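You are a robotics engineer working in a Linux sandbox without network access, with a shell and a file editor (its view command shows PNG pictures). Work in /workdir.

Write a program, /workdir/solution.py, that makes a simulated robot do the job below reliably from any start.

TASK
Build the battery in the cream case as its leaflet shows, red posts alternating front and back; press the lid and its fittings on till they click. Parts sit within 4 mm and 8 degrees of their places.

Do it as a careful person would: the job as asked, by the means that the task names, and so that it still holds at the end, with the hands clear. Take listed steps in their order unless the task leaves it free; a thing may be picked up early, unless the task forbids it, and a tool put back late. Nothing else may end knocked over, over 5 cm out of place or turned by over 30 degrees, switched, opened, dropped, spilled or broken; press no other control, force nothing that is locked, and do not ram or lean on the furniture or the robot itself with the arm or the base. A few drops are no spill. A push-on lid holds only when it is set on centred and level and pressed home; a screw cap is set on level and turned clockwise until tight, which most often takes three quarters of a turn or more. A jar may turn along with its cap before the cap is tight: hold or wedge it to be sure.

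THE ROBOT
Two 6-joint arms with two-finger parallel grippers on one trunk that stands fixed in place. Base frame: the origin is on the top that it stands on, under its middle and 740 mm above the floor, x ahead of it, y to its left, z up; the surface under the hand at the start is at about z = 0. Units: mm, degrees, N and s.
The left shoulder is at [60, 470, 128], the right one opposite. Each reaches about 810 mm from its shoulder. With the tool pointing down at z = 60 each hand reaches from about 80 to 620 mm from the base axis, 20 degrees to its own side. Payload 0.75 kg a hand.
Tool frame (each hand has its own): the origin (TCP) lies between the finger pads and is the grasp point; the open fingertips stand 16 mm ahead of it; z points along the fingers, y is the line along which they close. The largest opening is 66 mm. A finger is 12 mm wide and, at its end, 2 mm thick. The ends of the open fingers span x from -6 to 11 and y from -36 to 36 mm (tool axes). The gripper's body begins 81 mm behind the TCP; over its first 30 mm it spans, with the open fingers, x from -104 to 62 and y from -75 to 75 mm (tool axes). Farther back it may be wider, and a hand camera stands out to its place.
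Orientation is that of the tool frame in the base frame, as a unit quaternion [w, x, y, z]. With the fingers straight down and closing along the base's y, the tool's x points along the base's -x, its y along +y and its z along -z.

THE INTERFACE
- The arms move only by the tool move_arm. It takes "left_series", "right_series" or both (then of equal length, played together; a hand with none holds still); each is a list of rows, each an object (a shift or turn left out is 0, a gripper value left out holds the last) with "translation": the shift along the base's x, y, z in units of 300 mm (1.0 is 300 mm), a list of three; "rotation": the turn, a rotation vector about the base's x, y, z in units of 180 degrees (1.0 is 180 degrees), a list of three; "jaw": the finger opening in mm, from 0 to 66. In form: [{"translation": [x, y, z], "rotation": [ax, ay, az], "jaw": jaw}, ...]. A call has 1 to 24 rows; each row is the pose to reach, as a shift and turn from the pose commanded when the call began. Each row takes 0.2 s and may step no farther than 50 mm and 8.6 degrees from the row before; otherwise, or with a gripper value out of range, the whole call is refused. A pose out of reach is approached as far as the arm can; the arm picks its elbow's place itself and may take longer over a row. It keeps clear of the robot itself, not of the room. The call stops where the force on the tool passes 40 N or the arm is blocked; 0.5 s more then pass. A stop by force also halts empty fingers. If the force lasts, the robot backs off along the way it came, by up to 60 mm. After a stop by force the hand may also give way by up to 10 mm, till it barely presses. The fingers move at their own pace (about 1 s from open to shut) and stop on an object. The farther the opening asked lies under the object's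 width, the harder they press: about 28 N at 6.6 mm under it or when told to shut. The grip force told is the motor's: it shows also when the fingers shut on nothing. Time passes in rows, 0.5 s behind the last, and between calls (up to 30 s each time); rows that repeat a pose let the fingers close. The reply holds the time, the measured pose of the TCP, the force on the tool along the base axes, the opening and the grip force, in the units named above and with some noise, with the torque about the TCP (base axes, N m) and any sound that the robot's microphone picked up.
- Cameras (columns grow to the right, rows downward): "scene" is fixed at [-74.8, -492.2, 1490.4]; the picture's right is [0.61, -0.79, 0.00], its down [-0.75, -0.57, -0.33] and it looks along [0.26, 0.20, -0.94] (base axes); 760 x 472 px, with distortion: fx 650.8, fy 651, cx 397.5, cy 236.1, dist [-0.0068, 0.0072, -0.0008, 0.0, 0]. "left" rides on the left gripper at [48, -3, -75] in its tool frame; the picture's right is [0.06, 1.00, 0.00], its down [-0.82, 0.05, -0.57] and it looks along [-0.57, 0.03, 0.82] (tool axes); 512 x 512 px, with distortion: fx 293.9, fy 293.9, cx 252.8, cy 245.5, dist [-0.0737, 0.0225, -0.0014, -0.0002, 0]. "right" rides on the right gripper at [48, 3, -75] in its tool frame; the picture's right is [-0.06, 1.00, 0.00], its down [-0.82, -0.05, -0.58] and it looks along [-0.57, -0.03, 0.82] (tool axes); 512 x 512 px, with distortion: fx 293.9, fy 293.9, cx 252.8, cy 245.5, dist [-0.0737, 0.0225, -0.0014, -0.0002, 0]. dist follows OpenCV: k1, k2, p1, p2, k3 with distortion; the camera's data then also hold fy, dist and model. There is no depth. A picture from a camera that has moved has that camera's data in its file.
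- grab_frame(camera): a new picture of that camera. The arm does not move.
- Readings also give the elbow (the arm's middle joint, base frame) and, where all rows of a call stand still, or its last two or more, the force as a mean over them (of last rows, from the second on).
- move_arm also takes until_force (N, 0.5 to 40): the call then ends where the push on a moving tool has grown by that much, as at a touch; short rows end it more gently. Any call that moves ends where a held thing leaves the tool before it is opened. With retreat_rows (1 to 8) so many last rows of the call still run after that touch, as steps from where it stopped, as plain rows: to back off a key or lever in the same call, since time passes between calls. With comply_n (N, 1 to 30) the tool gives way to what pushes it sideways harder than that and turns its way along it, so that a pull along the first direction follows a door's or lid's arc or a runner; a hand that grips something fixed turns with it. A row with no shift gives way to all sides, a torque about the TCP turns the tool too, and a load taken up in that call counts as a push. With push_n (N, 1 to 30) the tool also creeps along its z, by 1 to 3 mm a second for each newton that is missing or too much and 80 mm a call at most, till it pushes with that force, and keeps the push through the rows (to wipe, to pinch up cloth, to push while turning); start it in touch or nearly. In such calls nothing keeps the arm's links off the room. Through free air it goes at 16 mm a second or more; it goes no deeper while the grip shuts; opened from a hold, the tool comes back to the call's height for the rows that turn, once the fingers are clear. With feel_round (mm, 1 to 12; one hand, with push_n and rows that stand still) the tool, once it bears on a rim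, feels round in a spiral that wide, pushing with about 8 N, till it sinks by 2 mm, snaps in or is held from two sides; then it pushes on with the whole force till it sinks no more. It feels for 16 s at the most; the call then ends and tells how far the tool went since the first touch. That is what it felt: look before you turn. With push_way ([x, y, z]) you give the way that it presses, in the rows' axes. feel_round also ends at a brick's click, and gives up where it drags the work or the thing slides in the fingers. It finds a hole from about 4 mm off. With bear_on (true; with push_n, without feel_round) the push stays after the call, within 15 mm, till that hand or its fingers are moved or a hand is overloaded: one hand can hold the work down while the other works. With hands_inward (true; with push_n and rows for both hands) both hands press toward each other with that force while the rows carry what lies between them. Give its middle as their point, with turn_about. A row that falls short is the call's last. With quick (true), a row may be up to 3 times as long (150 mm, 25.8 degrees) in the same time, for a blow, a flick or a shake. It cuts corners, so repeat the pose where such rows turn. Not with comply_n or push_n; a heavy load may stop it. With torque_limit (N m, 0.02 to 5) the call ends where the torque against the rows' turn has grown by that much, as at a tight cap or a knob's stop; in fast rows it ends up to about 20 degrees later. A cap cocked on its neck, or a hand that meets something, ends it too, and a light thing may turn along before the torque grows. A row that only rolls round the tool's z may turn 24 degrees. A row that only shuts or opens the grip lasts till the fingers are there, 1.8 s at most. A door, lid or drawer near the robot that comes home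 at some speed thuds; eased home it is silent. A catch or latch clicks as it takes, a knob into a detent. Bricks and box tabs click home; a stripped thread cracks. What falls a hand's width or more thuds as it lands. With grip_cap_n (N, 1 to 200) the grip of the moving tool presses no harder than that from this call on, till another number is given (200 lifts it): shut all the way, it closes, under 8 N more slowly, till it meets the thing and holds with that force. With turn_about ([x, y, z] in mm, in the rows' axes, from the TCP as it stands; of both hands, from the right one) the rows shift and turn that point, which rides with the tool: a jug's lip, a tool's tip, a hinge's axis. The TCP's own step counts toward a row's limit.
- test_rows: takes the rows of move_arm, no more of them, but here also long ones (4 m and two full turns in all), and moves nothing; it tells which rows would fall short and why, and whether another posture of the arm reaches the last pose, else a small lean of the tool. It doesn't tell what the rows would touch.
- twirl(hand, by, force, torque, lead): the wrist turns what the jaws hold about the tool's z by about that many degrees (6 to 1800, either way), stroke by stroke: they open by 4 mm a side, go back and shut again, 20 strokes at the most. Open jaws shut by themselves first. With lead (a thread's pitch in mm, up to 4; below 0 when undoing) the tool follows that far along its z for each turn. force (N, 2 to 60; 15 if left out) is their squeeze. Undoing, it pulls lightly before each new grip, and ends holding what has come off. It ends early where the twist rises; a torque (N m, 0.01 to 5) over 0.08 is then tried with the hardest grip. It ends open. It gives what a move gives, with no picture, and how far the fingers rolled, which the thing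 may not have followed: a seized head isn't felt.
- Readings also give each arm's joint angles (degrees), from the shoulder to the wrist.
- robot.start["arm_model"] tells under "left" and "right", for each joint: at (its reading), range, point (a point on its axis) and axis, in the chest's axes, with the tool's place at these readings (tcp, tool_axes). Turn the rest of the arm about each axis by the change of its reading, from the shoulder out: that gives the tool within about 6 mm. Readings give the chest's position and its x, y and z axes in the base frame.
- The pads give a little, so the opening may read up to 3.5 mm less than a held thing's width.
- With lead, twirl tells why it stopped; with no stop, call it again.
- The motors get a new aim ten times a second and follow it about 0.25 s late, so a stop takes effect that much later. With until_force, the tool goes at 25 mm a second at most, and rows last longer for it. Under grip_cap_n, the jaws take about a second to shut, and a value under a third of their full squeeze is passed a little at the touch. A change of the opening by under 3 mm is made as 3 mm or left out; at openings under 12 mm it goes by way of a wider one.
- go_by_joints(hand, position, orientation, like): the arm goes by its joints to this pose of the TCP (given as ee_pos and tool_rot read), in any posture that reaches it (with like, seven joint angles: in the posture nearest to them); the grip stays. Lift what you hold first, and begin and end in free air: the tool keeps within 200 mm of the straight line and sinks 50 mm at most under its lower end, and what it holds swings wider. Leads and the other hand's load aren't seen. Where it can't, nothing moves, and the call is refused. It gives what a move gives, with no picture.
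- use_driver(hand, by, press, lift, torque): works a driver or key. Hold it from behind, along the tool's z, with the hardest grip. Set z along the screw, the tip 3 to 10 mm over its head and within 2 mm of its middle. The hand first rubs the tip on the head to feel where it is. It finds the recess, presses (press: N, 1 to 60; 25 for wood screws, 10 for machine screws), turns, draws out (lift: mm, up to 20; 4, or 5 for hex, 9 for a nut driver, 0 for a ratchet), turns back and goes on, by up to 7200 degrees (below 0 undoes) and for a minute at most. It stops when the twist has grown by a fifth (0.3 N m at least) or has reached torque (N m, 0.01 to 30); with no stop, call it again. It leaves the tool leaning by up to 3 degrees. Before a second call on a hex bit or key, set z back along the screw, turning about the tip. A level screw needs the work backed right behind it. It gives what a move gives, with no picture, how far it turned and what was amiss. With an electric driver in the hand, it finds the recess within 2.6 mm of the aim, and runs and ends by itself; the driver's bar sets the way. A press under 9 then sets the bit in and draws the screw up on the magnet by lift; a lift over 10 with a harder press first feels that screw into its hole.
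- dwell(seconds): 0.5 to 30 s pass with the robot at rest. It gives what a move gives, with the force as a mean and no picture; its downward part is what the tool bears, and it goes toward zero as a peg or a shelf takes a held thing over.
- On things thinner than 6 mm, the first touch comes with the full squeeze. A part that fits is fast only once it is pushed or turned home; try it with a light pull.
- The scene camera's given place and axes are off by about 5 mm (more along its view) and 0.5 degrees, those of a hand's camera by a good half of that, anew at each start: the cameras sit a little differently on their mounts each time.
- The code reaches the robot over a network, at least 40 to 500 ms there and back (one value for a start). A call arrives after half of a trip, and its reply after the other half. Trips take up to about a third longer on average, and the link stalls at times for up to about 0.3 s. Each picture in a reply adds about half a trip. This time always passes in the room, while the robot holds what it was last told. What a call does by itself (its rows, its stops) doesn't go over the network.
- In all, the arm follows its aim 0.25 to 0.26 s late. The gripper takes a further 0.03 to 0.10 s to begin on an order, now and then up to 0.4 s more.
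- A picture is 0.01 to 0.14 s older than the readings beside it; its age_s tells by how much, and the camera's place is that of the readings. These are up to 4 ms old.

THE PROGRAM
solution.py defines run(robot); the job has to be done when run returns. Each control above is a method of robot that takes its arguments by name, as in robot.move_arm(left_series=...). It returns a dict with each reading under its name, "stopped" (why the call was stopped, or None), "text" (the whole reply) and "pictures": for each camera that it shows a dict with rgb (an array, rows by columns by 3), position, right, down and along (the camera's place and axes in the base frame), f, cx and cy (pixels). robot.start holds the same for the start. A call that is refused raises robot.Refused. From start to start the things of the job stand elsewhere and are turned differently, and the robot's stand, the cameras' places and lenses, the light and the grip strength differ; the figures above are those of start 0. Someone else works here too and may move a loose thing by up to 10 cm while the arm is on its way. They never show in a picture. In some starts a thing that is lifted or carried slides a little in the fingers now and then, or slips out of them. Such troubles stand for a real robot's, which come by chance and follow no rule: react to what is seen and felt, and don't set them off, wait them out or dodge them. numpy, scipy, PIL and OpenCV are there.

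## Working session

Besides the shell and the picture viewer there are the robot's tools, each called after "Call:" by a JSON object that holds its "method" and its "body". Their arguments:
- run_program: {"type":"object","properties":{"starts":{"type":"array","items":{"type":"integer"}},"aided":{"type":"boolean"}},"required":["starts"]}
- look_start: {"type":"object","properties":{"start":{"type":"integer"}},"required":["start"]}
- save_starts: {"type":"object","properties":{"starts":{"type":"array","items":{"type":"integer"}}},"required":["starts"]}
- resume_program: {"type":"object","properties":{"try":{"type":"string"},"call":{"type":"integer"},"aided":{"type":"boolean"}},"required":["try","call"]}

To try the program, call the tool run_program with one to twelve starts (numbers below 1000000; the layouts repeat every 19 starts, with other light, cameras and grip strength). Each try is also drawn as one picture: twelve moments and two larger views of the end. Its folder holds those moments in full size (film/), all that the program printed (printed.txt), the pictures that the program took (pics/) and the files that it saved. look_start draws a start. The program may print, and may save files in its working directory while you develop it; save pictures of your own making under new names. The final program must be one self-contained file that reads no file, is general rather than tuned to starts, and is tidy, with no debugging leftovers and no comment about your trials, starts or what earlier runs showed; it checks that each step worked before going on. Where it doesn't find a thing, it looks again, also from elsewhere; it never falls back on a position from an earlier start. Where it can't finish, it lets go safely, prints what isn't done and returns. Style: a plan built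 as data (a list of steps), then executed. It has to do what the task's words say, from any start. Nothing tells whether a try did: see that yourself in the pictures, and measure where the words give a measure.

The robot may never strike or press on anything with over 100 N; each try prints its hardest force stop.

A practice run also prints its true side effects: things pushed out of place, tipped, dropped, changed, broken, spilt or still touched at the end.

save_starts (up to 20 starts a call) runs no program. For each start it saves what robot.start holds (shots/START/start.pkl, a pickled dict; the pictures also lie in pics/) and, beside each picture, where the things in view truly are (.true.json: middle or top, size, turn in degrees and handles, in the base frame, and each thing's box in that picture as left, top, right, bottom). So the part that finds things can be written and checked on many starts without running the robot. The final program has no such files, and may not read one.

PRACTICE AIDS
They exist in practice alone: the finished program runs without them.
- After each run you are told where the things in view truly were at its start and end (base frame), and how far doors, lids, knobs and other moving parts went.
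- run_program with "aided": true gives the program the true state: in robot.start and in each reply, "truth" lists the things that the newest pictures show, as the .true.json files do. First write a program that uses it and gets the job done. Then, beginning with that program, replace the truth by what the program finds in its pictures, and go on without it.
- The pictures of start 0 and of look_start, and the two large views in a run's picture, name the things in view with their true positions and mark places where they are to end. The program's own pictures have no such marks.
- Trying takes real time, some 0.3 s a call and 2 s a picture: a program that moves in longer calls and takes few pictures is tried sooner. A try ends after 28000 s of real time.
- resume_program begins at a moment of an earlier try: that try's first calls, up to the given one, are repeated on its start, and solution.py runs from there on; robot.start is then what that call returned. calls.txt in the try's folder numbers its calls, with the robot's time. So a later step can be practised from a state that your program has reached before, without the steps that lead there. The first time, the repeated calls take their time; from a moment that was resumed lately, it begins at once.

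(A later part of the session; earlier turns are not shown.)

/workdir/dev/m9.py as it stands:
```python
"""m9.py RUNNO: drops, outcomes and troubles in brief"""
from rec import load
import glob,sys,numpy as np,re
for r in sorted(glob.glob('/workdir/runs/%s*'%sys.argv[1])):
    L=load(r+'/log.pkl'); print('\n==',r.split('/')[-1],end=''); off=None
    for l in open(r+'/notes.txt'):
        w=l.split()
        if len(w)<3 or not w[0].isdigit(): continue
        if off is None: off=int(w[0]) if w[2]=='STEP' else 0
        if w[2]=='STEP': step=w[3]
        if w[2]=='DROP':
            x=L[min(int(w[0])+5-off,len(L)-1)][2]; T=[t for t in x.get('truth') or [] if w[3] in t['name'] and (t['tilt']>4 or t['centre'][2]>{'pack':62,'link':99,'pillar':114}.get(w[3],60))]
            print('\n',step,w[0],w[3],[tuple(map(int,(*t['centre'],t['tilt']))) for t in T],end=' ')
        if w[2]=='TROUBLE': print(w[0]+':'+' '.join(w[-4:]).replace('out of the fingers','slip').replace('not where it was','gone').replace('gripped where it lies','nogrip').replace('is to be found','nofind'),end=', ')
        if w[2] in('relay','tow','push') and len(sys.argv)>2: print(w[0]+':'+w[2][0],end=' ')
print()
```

Call:
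{"method": "run_program", "body": {"starts": [169,170,171,172,173,174,175,176,177,178], "aided": true}}

```text
start 169: the program ran to its end; ended at 1131 s after 879 calls; force stops 0; side effects: none; picture: runs/055_start169/film.png
truly, at the start (base frame, mm): empty battery case middle [309.0, -229.0, 46.0], turned -93.0 degrees; plate pack middle [132.0, 204.0, 52.0], turned 81.0 degrees; plate pack middle [137.0, -291.0, 52.0], turned 91.0 degrees; plate pack middle [61.0, -131.0, 52.0], turned 87.0 degrees; plate pack middle [413.0, 167.0, 52.0], turned 108.0 degrees; plate pack middle [489.0, 19.0, 52.0], turned 4.0 degrees; plate pack middle [445.0, -77.0, 52.0], turned 122.0 degrees; cell link middle [444.0, -385.0, 5.0], turned -25.0 degrees; cell link middle [345.0, -408.0, 5.0], turned -125.0 degrees; cell link middle [208.0, -337.0, 5.0], turned 73.0 degrees; cell link middle [216.0, -243.0, 5.0], turned -22.0 degrees; cell link middle [224.0, -103.0, 5.0], turned -28.0 degrees; terminal pillar middle [257.0, -376.0, 20.0], turned 158.0 degrees; terminal pillar middle [529.0, -462.0, 20.0], turned 57.0 degrees; blue battery lid middle [446.0, -213.0, 20.0], turned -90.0 degrees; yellow vent strip middle [368.0, -544.0, 10.0], turned 96.0 degrees
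truly, at the end (base frame, mm): empty battery case middle [310.0, -229.0, 46.0], turned -92.0 degrees; plate pack middle [308.0, -298.0, 57.0], turned 88.0 degrees; cell link middle [289.0, -200.0, 98.0], turned 87.0 degrees; blue battery lid middle [310.0, -229.0, 108.0], turned -92.0 degrees; yellow vent strip middle [317.0, -271.0, 129.0], turned -93.0 degrees; yellow vent strip middle [321.0, -187.0, 129.0], turned 88.0 degrees; green charge eye middle [283.0, -241.0, 128.0], turned -166.0 degrees; red post cap middle [291.0, -158.0, 127.0], turned -78.0 degrees; black post cap middle [285.0, -298.0, 127.0], turned -47.0 degrees; refilled battery middle [298.0, 380.0, 58.0], turned -90.0 degrees; red terminal boot middle [343.0, 250.0, 15.0], turned -90.0 degrees; long valve cover middle [398.0, 530.0, 7.0], turned -90.0 degrees; brass thumb nut middle [284.0, 250.0, 6.0], turned -90.0 degrees; terminal spacer middle [230.0, 250.0, 5.0], turned -90.0 degrees; leaflet middle [582.0, 380.0, 133.0], turned -90.0 degrees; black terminal boot middle [343.0, 194.0, 15.0], turned -90.0 degrees
Setback with the link from cell 3 to 4: the link slipped out of the fingers.
The battery is built.

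start 170: the program ran to its end; ended at 1330 s after 872 calls; force stops 0; side effects: none; picture: runs/055_start170/film.png
truly, at the start (base frame, mm): empty battery case middle [312.0, -118.0, 46.0], turned -94.0 degrees; plate pack middle [124.0, -45.0, 52.0], turned 77.0 degrees; plate pack middle [349.0, 240.0, 52.0], turned -107.0 degrees; plate pack middle [146.0, 73.0, 52.0], turned -100.0 degrees; plate pack middle [451.0, 236.0, 52.0], turned 10.0 degrees; plate pack middle [167.0, 224.0, 52.0], turned 145.0 degrees; plate pack middle [469.0, 125.0, 52.0], turned -26.0 degrees; cell link middle [537.0, -396.0, 5.0], turned 32.0 degrees; cell link middle [42.0, -307.0, 5.0], turned -72.0 degrees; cell link middle [397.0, -416.0, 5.0], turned 22.0 degrees; cell link middle [309.0, -268.0, 5.0], turned 87.0 degrees; cell link middle [138.0, -116.0, 5.0], turned -46.0 degrees; terminal pillar middle [190.0, -265.0, 20.0], turned -156.0 degrees; terminal pillar middle [418.0, -347.0, 20.0], turned -179.0 degrees; blue battery lid middle [422.0, -92.0, 20.0], turned -89.0 degrees; yellow vent strip middle [419.0, -272.0, 10.0], turned 33.0 degrees
truly, at the end (base frame, mm): empty battery case middle [313.0, -115.0, 46.0], turned -94.0 degrees; plate pack middle [315.0, -101.0, 57.0], turned -94.0 degrees; plate pack middle [312.0, -128.0, 57.0], turned 86.0 degrees; plate pack middle [317.0, -45.0, 57.0], turned -94.0 degrees; plate pack middle [310.0, -185.0, 57.0], turned 86.0 degrees; plate pack middle [311.0, -157.0, 57.0], turned -94.0 degrees; plate pack middle [317.0, -73.0, 57.0], turned 86.0 degrees; cell link middle [290.0, -141.0, 98.0], turned -94.0 degrees; cell link middle [294.0, -86.0, 98.0], turned 86.0 degrees; terminal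 pillar middle [288.0, -183.0, 113.0], turned -34.0 degrees; blue battery lid middle [313.0, -115.0, 108.0], turned -94.0 degrees; yellow vent strip middle [319.0, -158.0, 129.0], turned -95.0 degrees; yellow vent strip middle [325.0, -74.0, 129.0], turned -94.0 degrees; green charge eye middle [287.0, -127.0, 127.0], turned -145.0 degrees; red post cap middle [297.0, -44.0, 127.0], turned 71.0 degrees; black post cap middle [286.0, -184.0, 127.0], turned 68.0 degrees
The battery is built.

start 171: the program ran to its end; ended at 1102 s after 845 calls; force stops 0; side effects: none; picture: runs/055_start171/film.png
truly, at the start (base frame, mm): empty battery case middle [275.0, -175.0, 46.0], turned 134.0 degrees; plate pack middle [135.0, 11.0, 52.0], turned 6.0 degrees; plate pack middle [123.0, -147.0, 52.0], turned -129.0 degrees; plate pack middle [478.0, 116.0, 52.0], turned -80.0 degrees; plate pack middle [389.0, 160.0, 52.0], turned 165.0 degrees; plate pack middle [187.0, 138.0, 52.0], turned 1.0 degrees; plate pack middle [480.0, -10.0, 52.0], turned -16.0 degrees; cell link middle [95.0, -219.0, 5.0], turned 26.0 degrees; cell link middle [418.0, -360.0, 5.0], turned -117.0 degrees; cell link middle [312.0, -440.0, 5.0], turned 144.0 degrees; cell link middle [221.0, -627.0, 5.0], turned -164.0 degrees; cell link middle [321.0, -567.0, 5.0], turned -22.0 degrees; terminal pillar middle [529.0, -457.0, 20.0], turned 108.0 degrees; terminal pillar middle [239.0, -439.0, 20.0], turned 45.0 degrees; blue battery lid middle [436.0, -189.0, 20.0], turned -85.0 degrees; yellow vent strip middle [241.0, -344.0, 10.0], turned 80.0 degrees
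truly, at the end (base frame, mm): empty battery case middle [276.0, -172.0, 46.0], turned 133.0 degrees; plate pack middle [286.0, -182.0, 57.0], turned 133.0 degrees; plate pack middle [324.0, -223.0, 57.0], turned 133.0 degrees; plate pack middle [229.0, -120.0, 57.0], turned -47.0 degrees; plate pack middle [268.0, -162.0, 57.0], turned -48.0 degrees; plate pack middle [305.0, -203.0, 57.0], turned -47.0 degrees; plate pack middle [248.0, -141.0, 57.0], turned 133.0 degrees; cell link middle [261.0, -186.0, 98.0], turned 133.0 degrees; cell link middle [298.0, -228.0, 98.0], turned 133.0 degrees; cell link middle [275.0, -136.0, 98.0], turned -47.0 degrees; cell link middle [223.0, -145.0, 98.0], turned 133.0 degrees; terminal pillar middle [246.0, -105.0, 113.0], turned -90.0 degrees; terminal pillar middle [341.0, -208.0, 113.0], turned -31.0 degrees; blue battery lid middle [276.0, -172.0, 108.0], turned 133.0 degrees; yellow vent strip middle [241.0, -148.0, 129.0], turned -48.0 degrees; yellow vent strip middle [298.0, -209.0, 129.0], turned 133.0 degrees
The battery is built.

start 172: the program ran to its end; ended at 1521 s after 976 calls; force stops 0; side effects: none; picture: runs/055_start172/film.png
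truly, at the start (base frame, mm): empty battery case middle [303.0, -93.0, 46.0], turned -88.0 degrees; plate pack middle [269.0, 170.0, 60.0], turned -87.0 degrees; plate pack middle [477.0, 60.0, 52.0], turned 176.0 degrees; plate pack middle [131.0, -44.0, 52.0], turned -66.0 degrees; plate pack middle [194.0, 285.0, 52.0], turned 21.0 degrees; plate pack middle [98.0, 188.0, 52.0], turned -84.0 degrees; plate pack middle [66.0, 80.0, 52.0], turned -119.0 degrees; cell link middle [406.0, -257.0, 5.0], turned 60.0 degrees; cell link middle [539.0, -408.0, 5.0], turned 94.0 degrees; cell link middle [235.0, -404.0, 5.0], turned 83.0 degrees; cell link middle [338.0, -435.0, 5.0], turned 134.0 degrees; cell link middle [333.0, -356.0, 5.0], turned -28.0 degrees; terminal pillar middle [54.0, -198.0, 20.0], turned -62.0 degrees; terminal pillar middle [281.0, -514.0, 20.0], turned -72.0 degrees; blue battery lid middle [435.0, -103.0, 20.0], turned -82.0 degrees; yellow vent strip middle [20.0, -282.0, 10.0], turned -38.0 degrees
truly, at the end (base frame, mm): empty battery case middle [304.0, -92.0, 46.0], turned -87.0 degrees; plate pack middle [301.0, -50.0, 57.0], turned 93.0 degrees; plate pack middle [306.0, -105.0, 57.0], turned 93.0 degrees; plate pack middle [300.0, -23.0, 57.0], turned -87.0 degrees; plate pack middle [308.0, -162.0, 57.0], turned 93.0 degrees; plate pack middle [307.0, -133.0, 57.0], turned -87.0 degrees; plate pack middle [304.0, -77.0, 57.0], turned -87.0 degrees; cell link middle [330.0, -146.0, 98.0], turned 93.0 degrees; cell link middle [284.0, -120.0, 98.0], turned 93.0 degrees; cell link middle [324.0, -35.0, 98.0], turned -87.0 degrees; cell link middle [328.0, -89.0, 98.0], turned 93.0 degrees; terminal pillar middle [285.0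, -163.0, 113.0], turned -89.0 degrees; terminal pillar middle [279.0, -24.0, 113.0], turned 49.0 degrees; blue battery lid middle [304.0, -92.0, 108.0], turned -87.0 degrees; yellow vent strip middle [311.0, -49.0, 129.0], turned 92.0 degrees; yellow vent strip middle [315.0, -133.0, 129.0], turned -87.0 degrees
Setback with the link from cell 5 to 6: the link is not where it was.
The battery is built.

start 173: the program ran to its end; ended at 1215 s after 909 calls; force stops 0; side effects: none; picture: runs/055_start173/film.png
truly, at the start (base frame, mm): empty battery case middle [273.0, -79.0, 46.0], turned 137.0 degrees; plate pack middle [132.0, 77.0, 52.0], turned 139.0 degrees; plate pack middle [272.0, 255.0, 52.0], turned 140.0 degrees; plate pack middle [54.0, 158.0, 52.0], turned -177.0 degrees; plate pack middle [467.0, 61.0, 52.0], turned -29.0 degrees; plate pack middle [481.0, 200.0, 52.0], turned 144.0 degrees; plate pack middle [371.0, 60.0, 60.0], turned -90.0 degrees; cell link middle [372.0, -487.0, 5.0], turned -91.0 degrees; cell link middle [298.0, -352.0, 5.0], turned 45.0 degrees; cell link middle [466.0, -336.0, 5.0], turned 139.0 degrees; cell link middle [367.0, -302.0, 5.0], turned -3.0 degrees; cell link middle [169.0, -278.0, 5.0], turned -91.0 degrees; terminal pillar middle [252.0, -292.0, 20.0], turned -137.0 degrees; terminal pillar middle [368.0, -248.0, 20.0], turned 94.0 degrees; blue battery lid middle [445.0, -119.0, 20.0], turned -90.0 degrees; yellow vent strip middle [303.0, -226.0, 10.0], turned -172.0 degrees
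truly, at the end (base frame, mm): empty battery case middle [276.0, -75.0, 46.0], turned 135.0 degrees; plate pack middle [266.0, -65.0, 57.0], turned -45.0 degrees; plate pack middle [247.0, -45.0, 57.0], turned 135.0 degrees; plate pack middle [305.0, -105.0, 57.0], turned -46.0 degrees; plate pack middle [227.0, -25.0, 57.0], turned -45.0 degrees; plate pack middle [286.0, -85.0, 57.0], turned 135.0 degrees; blue battery lid middle [276.0, -75.0, 108.0], turned 135.0 degrees; yellow vent strip middle [240.0, -52.0, 129.0], turned -45.0 degrees; yellow vent strip middle [299.0, -111.0, 129.0], turned 135.0 degrees; green charge eye middle [284.0, -47.0, 127.0], turned -142.0 degrees; red post cap middle [341.0, -109.0, 127.0], turned -137.0 degrees; black post cap middle [242.0, -10.0, 127.0], turned 136.0 degrees; refilled battery middle [298.0, 480.0, 58.0], turned -90.0 degrees; red terminal boot middle [343.0, 350.0, 15.0], turned -90.0 degrees; brass thumb nut middle [284.0, 350.0, 6.0], turned -90.0 degrees; black terminal boot middle [343.0, 294.0, 15.0], turned -90.0 degrees
The battery is built.

start 174: the program ran to its end; ended at 1481 s after 958 calls; force stops 0; side effects: none; picture: runs/055_start174/film.png
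truly, at the start (base frame, mm): empty battery case middle [275.0, -93.0, 46.0], turned -93.0 degrees; plate pack middle [432.0, 69.0, 52.0], turned 17.0 degrees; plate pack middle [430.0, 235.0, 52.0], turned -12.0 degrees; plate pack middle [184.0, -23.0, 52.0], turned 164.0 degrees; plate pack middle [547.0, 139.0, 52.0], turned 82.0 degrees; plate pack middle [326.0, 130.0, 60.0], turned -89.0 degrees; plate pack middle [360.0, -49.0, 52.0], turned 179.0 degrees; cell link middle [64.0, -68.0, 5.0], turned -59.0 degrees; cell link middle [316.0, -238.0, 5.0], turned 172.0 degrees; cell link middle [130.0, -254.0, 5.0], turned -152.0 degrees; cell link middle [75.0, -341.0, 5.0], turned -97.0 degrees; cell link middle [352.0, -297.0, 5.0], turned -95.0 degrees; terminal pillar middle [358.0, -501.0, 20.0], turned 63.0 degrees; terminal pillar middle [251.0, -357.0, 20.0], turned 167.0 degrees; blue battery lid middle [433.0, -110.0, 20.0], turned -90.0 degrees; yellow vent strip middle [464.0, -412.0, 10.0], turned -28.0 degrees
truly, at the end (base frame, mm): empty battery case middle [274.0, -93.0, 46.0], turned -93.0 degrees; plate pack middle [270.0, -163.0, 57.0], turned 87.0 degrees; plate pack middle [277.0, -22.0, 57.0], turned -93.0 degrees; plate pack middle [274.0, -106.0, 57.0], turned 87.0 degrees; plate pack middle [277.0, -50.0, 57.0], turned 87.0 degrees; plate pack middle [275.0, -79.0, 57.0], turned -93.0 degrees; cell link middle [253.0, -63.0, 98.0], turned -93.0 degrees; blue battery lid middle [274.0, -93.0, 108.0], turned -93.0 degrees; yellow vent strip middle [285.0, -51.0, 129.0], turned 87.0 degrees; yellow vent strip middle [281.0, -135.0, 129.0], turned -93.0 degrees; green charge eye middle [247.0, -105.0, 127.0], turned -46.0 degrees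; red post cap middle [256.0, -22.0, 127.0], turned -38.0 degrees; black post cap middle [248.0, -161.0, 127.0], turned 13.0 degrees; refilled battery middle [298.0, 480.0, 58.0], turned -90.0 degrees; red terminal boot middle [343.0, 350.0, 15.0], turned -90.0 degrees; brass thumb nut middle [284.0, 350.0, 6.0], turned -90.0 degrees
Setback with the pack in cell 6: the pack slipped out of the fingers.
The battery is built.

start 175: the program ran to its end; ended at 1350 s after 985 calls; force stops 0; side effects: none; picture: runs/055_start175/film.png
truly, at the start (base frame, mm): empty battery case middle [241.0, -109.0, 46.0], turned 93.0 degrees; plate pack middle [240.0, 232.0, 52.0], turned -95.0 degrees; plate pack middle [180.0, 176.0, 56.0], turned 114.0 degrees; plate pack middle [464.0, 109.0, 52.0], turned -5.0 degrees; plate pack middle [509.0, 209.0, 52.0], turned 59.0 degrees; plate pack middle [154.0, 29.0, 52.0], turned -44.0 degrees; plate pack middle [371.0, 60.0, 60.0], turned -90.0 degrees; cell link middle [125.0, -64.0, 5.0], turned 79.0 degrees; cell link middle [87.0, -160.0, 5.0], turned 63.0 degrees; cell link middle [393.0, -543.0, 5.0], turned 119.0 degrees; cell link middle [333.0, -497.0, 5.0], turned -27.0 degrees; cell link middle [64.0, -345.0, 5.0], turned 42.0 degrees; terminal pillar middle [185.0, -369.0, 20.0], turned -127.0 degrees; terminal pillar middle [116.0, -360.0, 20.0], turned 177.0 degrees; blue battery lid middle [393.0, -108.0, 20.0], turned -63.0 degrees; yellow vent strip middle [318.0, -258.0, 10.0], turned 175.0 degrees
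truly, at the end (base frame, mm): empty battery case middle [242.0, -108.0, 46.0], turned 93.0 degrees; plate pack middle [242.0, -93.0, 57.0], turned -87.0 degrees; plate pack middle [240.0, -66.0, 57.0], turned 94.0 degrees; plate pack middle [238.0, -38.0, 57.0], turned -86.0 degrees; plate pack middle [244.0, -121.0, 57.0], turned 94.0 degrees; cell link middle [263.0, -78.0, 98.0], turned -87.0 degrees; blue battery lid middle [242.0, -108.0, 108.0], turned 93.0 degrees; yellow vent strip middle [236.0, -150.0, 129.0], turned 93.0 degrees; yellow vent strip middle [231.0, -66.0, 129.0], turned -87.0 degrees; green charge eye middle [267.0, -93.0, 127.0], turned 41.0 degrees; red post cap middle [268.0, -176.0, 127.0], turned -119.0 degrees; black post cap middle [260.0, -37.0, 127.0], turned 73.0 degrees; refilled battery middle [298.0, 480.0, 58.0], turned -90.0 degrees; red terminal boot middle [343.0, 350.0, 15.0], turned -90.0 degrees; brass thumb nut middle [284.0, 350.0, 6.0], turned -90.0 degrees; terminal spacer middle [230.0, 350.0, 5.0], turned -90.0 degrees
The battery is built.

start 176: the program ran to its end; ended at 1122 s after 922 calls; force stops 0; side effects: none; picture: runs/055_start176/film.png
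truly, at the start (base frame, mm): empty battery case middle [211.0, -153.0, 46.0], turned 172.0 degrees; plate pack middle [178.0, 197.0, 56.0], turned 92.0 degrees; plate pack middle [265.0, 122.0, 60.0], turned -90.0 degrees; plate pack middle [481.0, 125.0, 52.0], turned 150.0 degrees; plate pack middle [165.0, 119.0, 52.0], turned -152.0 degrees; plate pack middle [90.0, -47.0, 52.0], turned 4.0 degrees; plate pack middle [283.0, -24.0, 52.0], turned -159.0 degrees; cell link middle [418.0, -360.0, 5.0], turned 108.0 degrees; cell link middle [292.0, -323.0, 5.0], turned -134.0 degrees; cell link middle [121.0, -301.0, 5.0], turned 47.0 degrees; cell link middle [202.0, -302.0, 5.0], turned -174.0 degrees; cell link middle [181.0, -363.0, 5.0], turned 75.0 degrees; terminal pillar middle [362.0, -350.0, 20.0], turned 138.0 degrees; terminal pillar middle [415.0, -275.0, 20.0], turned 83.0 degrees; blue battery lid middle [382.0, -99.0, 20.0], turned -93.0 degrees; yellow vent strip middle [480.0, -258.0, 10.0], turned -89.0 degrees
truly, at the end (base frame, mm): empty battery case middle [211.0, -152.0, 46.0], turned 172.0 degrees; plate pack middle [198.0, -151.0, 57.0], turned -8.0 degrees; plate pack middle [252.0, -158.0, 57.0], turned -8.0 degrees; plate pack middle [141.0, -142.0, 57.0], turned -8.0 degrees; plate pack middle [170.0, -147.0, 57.0], turned 172.0 degrees; plate pack middle [281.0, -162.0, 57.0], turned 172.0 degrees; plate pack middle [224.0, -154.0, 57.0], turned 172.0 degrees; cell link middle [242.0, -134.0, 98.0], turned -9.0 degrees; cell link middle [153.0, -165.0, 98.0], turned -9.0 degrees; cell link middle [263.0, -181.0, 98.0], turned 172.0 degrees; cell link middle [187.0, -126.0, 98.0], turned -8.0 degrees; terminal pillar middle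 [284.0, -140.0, 113.0], turned 9.0 degrees; blue battery lid middle [211.0, -152.0, 108.0], turned 172.0 degrees; yellow vent strip middle [168.0, -155.0, 129.0], turned 172.0 degrees; yellow vent strip middle [251.0, -167.0, 129.0], turned -8.0 degrees; green charge eye middle [201.0, -125.0, 127.0], turned -177.0 degrees
The battery is built.

start 177: the program ran to its end; ended at 1220 s after 986 calls; force stops 0; side effects: none; picture: runs/055_start177/film.png
truly, at the start (base frame, mm): empty battery case middle [262.0, -135.0, 46.0], turned -92.0 degrees; plate pack middle [459.0, 145.0, 52.0], turned 10.0 degrees; plate pack middle [167.0, 89.0, 52.0], turned -35.0 degrees; plate pack middle [140.0, -181.0, 52.0], turned -164.0 degrees; plate pack middle [161.0, 242.0, 52.0], turned 59.0 degrees; plate pack middle [480.0, 51.0, 52.0], turned -162.0 degrees; plate pack middle [241.0, 13.0, 52.0], turned 97.0 degrees; cell link middle [385.0, -261.0, 5.0], turned 160.0 degrees; cell link middle [352.0, -324.0, 5.0], turned 16.0 degrees; cell link middle [58.0, -191.0, 5.0], turned -30.0 degrees; cell link middle [170.0, 7.0, 5.0], turned -100.0 degrees; cell link middle [206.0, -532.0, 5.0], turned -11.0 degrees; terminal pillar middle [228.0, -285.0, 20.0], turned 47.0 degrees; terminal pillar middle [185.0, -471.0, 20.0], turned -9.0 degrees; blue battery lid middle [460.0, -119.0, 20.0], turned -93.0 degrees; yellow vent strip middle [142.0, -60.0, 10.0], turned -21.0 degrees
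truly, at the end (base frame, mm): empty battery case middle [262.0, -134.0, 46.0], turned -93.0 degrees; cell link middle [242.0, -105.0, 98.0], turned 88.0 degrees; blue battery lid middle [262.0, -134.0, 108.0], turned -93.0 degrees; yellow vent strip middle [269.0, -177.0, 129.0], turned -93.0 degrees; yellow vent strip middle [273.0, -93.0, 129.0], turned -93.0 degrees; green charge eye middle [235.0, -147.0, 127.0], turned 15.0 degrees; red post cap middle [244.0, -63.0, 127.0], turned -122.0 degrees; black post cap middle [237.0, -203.0, 127.0], turned -35.0 degrees; refilled battery middle [298.0, 480.0, 58.0], turned -90.0 degrees; red terminal boot middle [343.0, 350.0, 15.0], turned -90.0 degrees; brass thumb nut middle [284.0, 350.0, 6.0], turned -90.0 degrees; black terminal boot middle [343.0, 294.0, 15.0], turned -90.0 degrees; terminal spacer middle [230.0, 350.0, 5.0], turned -90.0 degrees; brass thumb nut middle [284.0, 294.0, 6.0], turned -90.0 degrees; white vent filter middle [403.0, 322.0, 9.0], turned -90.0 degrees; terminal spacer middle [230.0, 294.0, 5.0], turned -90.0 degrees
Setback with the link from cell 2 to 3: the link is not where it was.
The battery is built.

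start 178: the program ran to its end; ended at 1097 s after 903 calls; force stops 0; side effects: none; picture: runs/055_start178/film.png
truly, at the start (base frame, mm): empty battery case middle [273.0, -110.0, 46.0], turned -90.0 degrees; plate pack middle [140.0, -15.0, 52.0], turned 67.0 degrees; plate pack middle [98.0, 78.0, 52.0], turned -103.0 degrees; plate pack middle [188.0, -236.0, 52.0], turned -109.0 degrees; plate pack middle [458.0, 180.0, 52.0], turned 26.0 degrees; plate pack middle [123.0, 247.0, 52.0], turned 125.0 degrees; plate pack middle [355.0, -111.0, 52.0], turned 175.0 degrees; cell link middle [25.0, -336.0, 5.0], turned 40.0 degrees; cell link middle [133.0, -81.0, 5.0], turned -150.0 degrees; cell link middle [487.0, -331.0, 5.0], turned 123.0 degrees; cell link middle [397.0, -423.0, 5.0], turned 168.0 degrees; cell link middle [345.0, -371.0, 5.0], turned -133.0 degrees; terminal pillar middle [306.0, -438.0, 20.0], turned -120.0 degrees; terminal pillar middle [293.0, -280.0, 20.0], turned -165.0 degrees; blue battery lid middle [447.0, -106.0, 20.0], turned -89.0 degrees; yellow vent strip middle [189.0, -119.0, 10.0], turned 101.0 degrees
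truly, at the end (base frame, mm): empty battery case middle [273.0, -108.0, 46.0], turned -90.0 degrees; plate pack middle [273.0, -94.0, 57.0], turned -90.0 degrees; plate pack middle [274.0, -66.0, 57.0], turned 90.0 degrees; plate pack middle [273.0, -39.0, 57.0], turned -90.0 degrees; plate pack middle [274.0, -179.0, 57.0], turned 90.0 degrees; plate pack middle [274.0, -123.0, 57.0], turned 90.0 degrees; plate pack middle [274.0, -151.0, 57.0], turned -90.0 degrees; cell link middle [295.0, -166.0, 98.0], turned -90.0 degrees; cell link middle [252.0, -80.0, 98.0], turned -90.0 degrees; terminal pillar middle [251.0, -38.0, 113.0], turned -148.0 degrees; blue battery lid middle [273.0, -108.0, 108.0], turned -90.0 degrees; yellow vent strip middle [283.0, -150.0, 129.0], turned -90.0 degrees; yellow vent strip middle [282.0, -66.0, 129.0], turned -90.0 degrees; green charge eye middle [247.0, -122.0, 127.0], turned 32.0 degrees; red post cap middle [251.0, -38.0, 127.0], turned 57.0 degrees; black post cap middle [252.0, -178.0, 127.0], turned 30.0 degrees
Setback with the link from cell 4 to 5: no free way for the right arm.
The battery is built.
```

```bash
cd /workdir/dev; ls ../runs | tail -3; head -5 ../solution.py; python3 m4.py 055 | cut -c1-180; grep -B8 -A6 "no free way" ../runs/055_start178/notes.txt | cut -c1-420
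```

```text
055_start176
055_start177
055_start178
import sys
sys.path.insert(0,'/workdir/dev')
import wrap
def run(robot):
    wrap.run(robot)
== 055_start169 63 cpu {'snap': 6} relays 4 push 0 sunk 20 lowered 19
    435  577 TROUBLE link from cell 3 to 4 the link slipped out of the fingers
   stop 434 in row 6 (right hand): the held thing left the tool; the commanded  [212, -240, 124] [64, -13, 0, 125, -10, 67, 91]
== 055_start170 69 cpu {'snap': 6} relays 4 push 0 sunk 19 lowered 20
== 055_start171 86 cpu {'snap': 6} relays 5 push 0 sunk 20 lowered 19
== 055_start172 64 cpu {'snap': 6} relays 6 push 0 sunk 21 lowered 20
    524  843 TROUBLE link from cell 5 to 6 the link is not where it was
== 055_start173 56 cpu {'snap': 6} relays 5 push 0 sunk 21 lowered 19
== 055_start174 69 cpu {'snap': 6} relays 6 push 0 sunk 21 lowered 19
    452  724 TROUBLE pack in cell 6 the pack slipped out of the fingers
   stop 451 in row 5 (right hand): the held thing left the tool; the commanded  [144, -17, 180] [77, 27, 0, 62, 6, 100, 16]
== 055_start175 79 cpu {'snap': 6} relays 8 push 0 sunk 21 lowered 19
== 055_start176 63 cpu {'snap': 6} relays 5 push 0 sunk 22 lowered 19
== 055_start177 150 cpu {'snap': 6} relays 7 push 1 sunk 20 lowered 19
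    567  721 TROUBLE link from cell 2 to 3 the link is not where it was
== 055_start178 77 cpu {'snap': 6} relays 6 push 0 sunk 19 lowered 19
    526  663 TROUBLE link from cell 4 to 5 no free way for the right arm
 525  657   base 0.91 231 [ 0.27  0.12 -0.08  0.01 -0.01 -0.04]
 525  657   inspect 0.86 76 0.00 [-0.58  0.53 -0.08 -0.05 -0.02  0.15]
 525  657 STEP 10 link from cell 4 to 5 cpu 50
 525  657   relay link [  22.65 -337.7    -0.26   -0.16   -0.     40.24] right 46 140 [ 360. -296.    0.   -0.   -0. -120.]
 526  663   travel 19.499694086211093 f reach, approached as far as the arm can: row 11 (row 11: joint 5 at its end (1 is at the shoulder); short by 28.0 mm and 6.0 degrees)
right joints allow a turn about the tool's z of: [190.0, -150.0]
chest position: [-0.1, -0.1, 128.2]
chest axes: [[1.0, 0.0, 0.0], [0.0, 1.0, 0.0], [0.0, 0.0, 1.0]]
 526  663 TROUBLE link from cell 4 to 5 no free way for the right arm
 527  664   anchor jump [ 0.05 -0.01 -0.69  0.08 -0.22  0.09] 663.8
 527  664   relay link [  22.65 -337.7    -0.26   -0.16   -0.     40.24] right 46 140 [ 136. -152.    0.    0.    0.   90.]
 530  669   otherwise link 0.8 123 0.44 128 90
 530  669 confirm link 0.8 123 0.8 123 [ 0.65 -0.17 -0.01 -0.03 -0.01 -0.43]
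 532  671   otherwise link 0.77 237 0.32 143 90
 532  671 confirm link 0.77 237 0.75 114 [-0.21  0.11 -0.02 -0.02 -0.01  0.06]
```

```bash
cd /workdir/dev; head -3 m9.py; python3 m9.py 055 | cut -c1-200 | head -30; rm -rf ../runs/055*/pics
```

```text
"""m9.py RUNNO: drops, outcomes and troubles in brief"""
from rec import load
import glob,sys,numpy as np,re

== 055_start169435:slip, 
== 055_start170
== 055_start171
== 055_start172524:gone, 
== 055_start173
== 055_start174452:slip, 
== 055_start175
== 055_start176
== 055_start177567:gone, 
== 055_start178526:for the right arm, 
```

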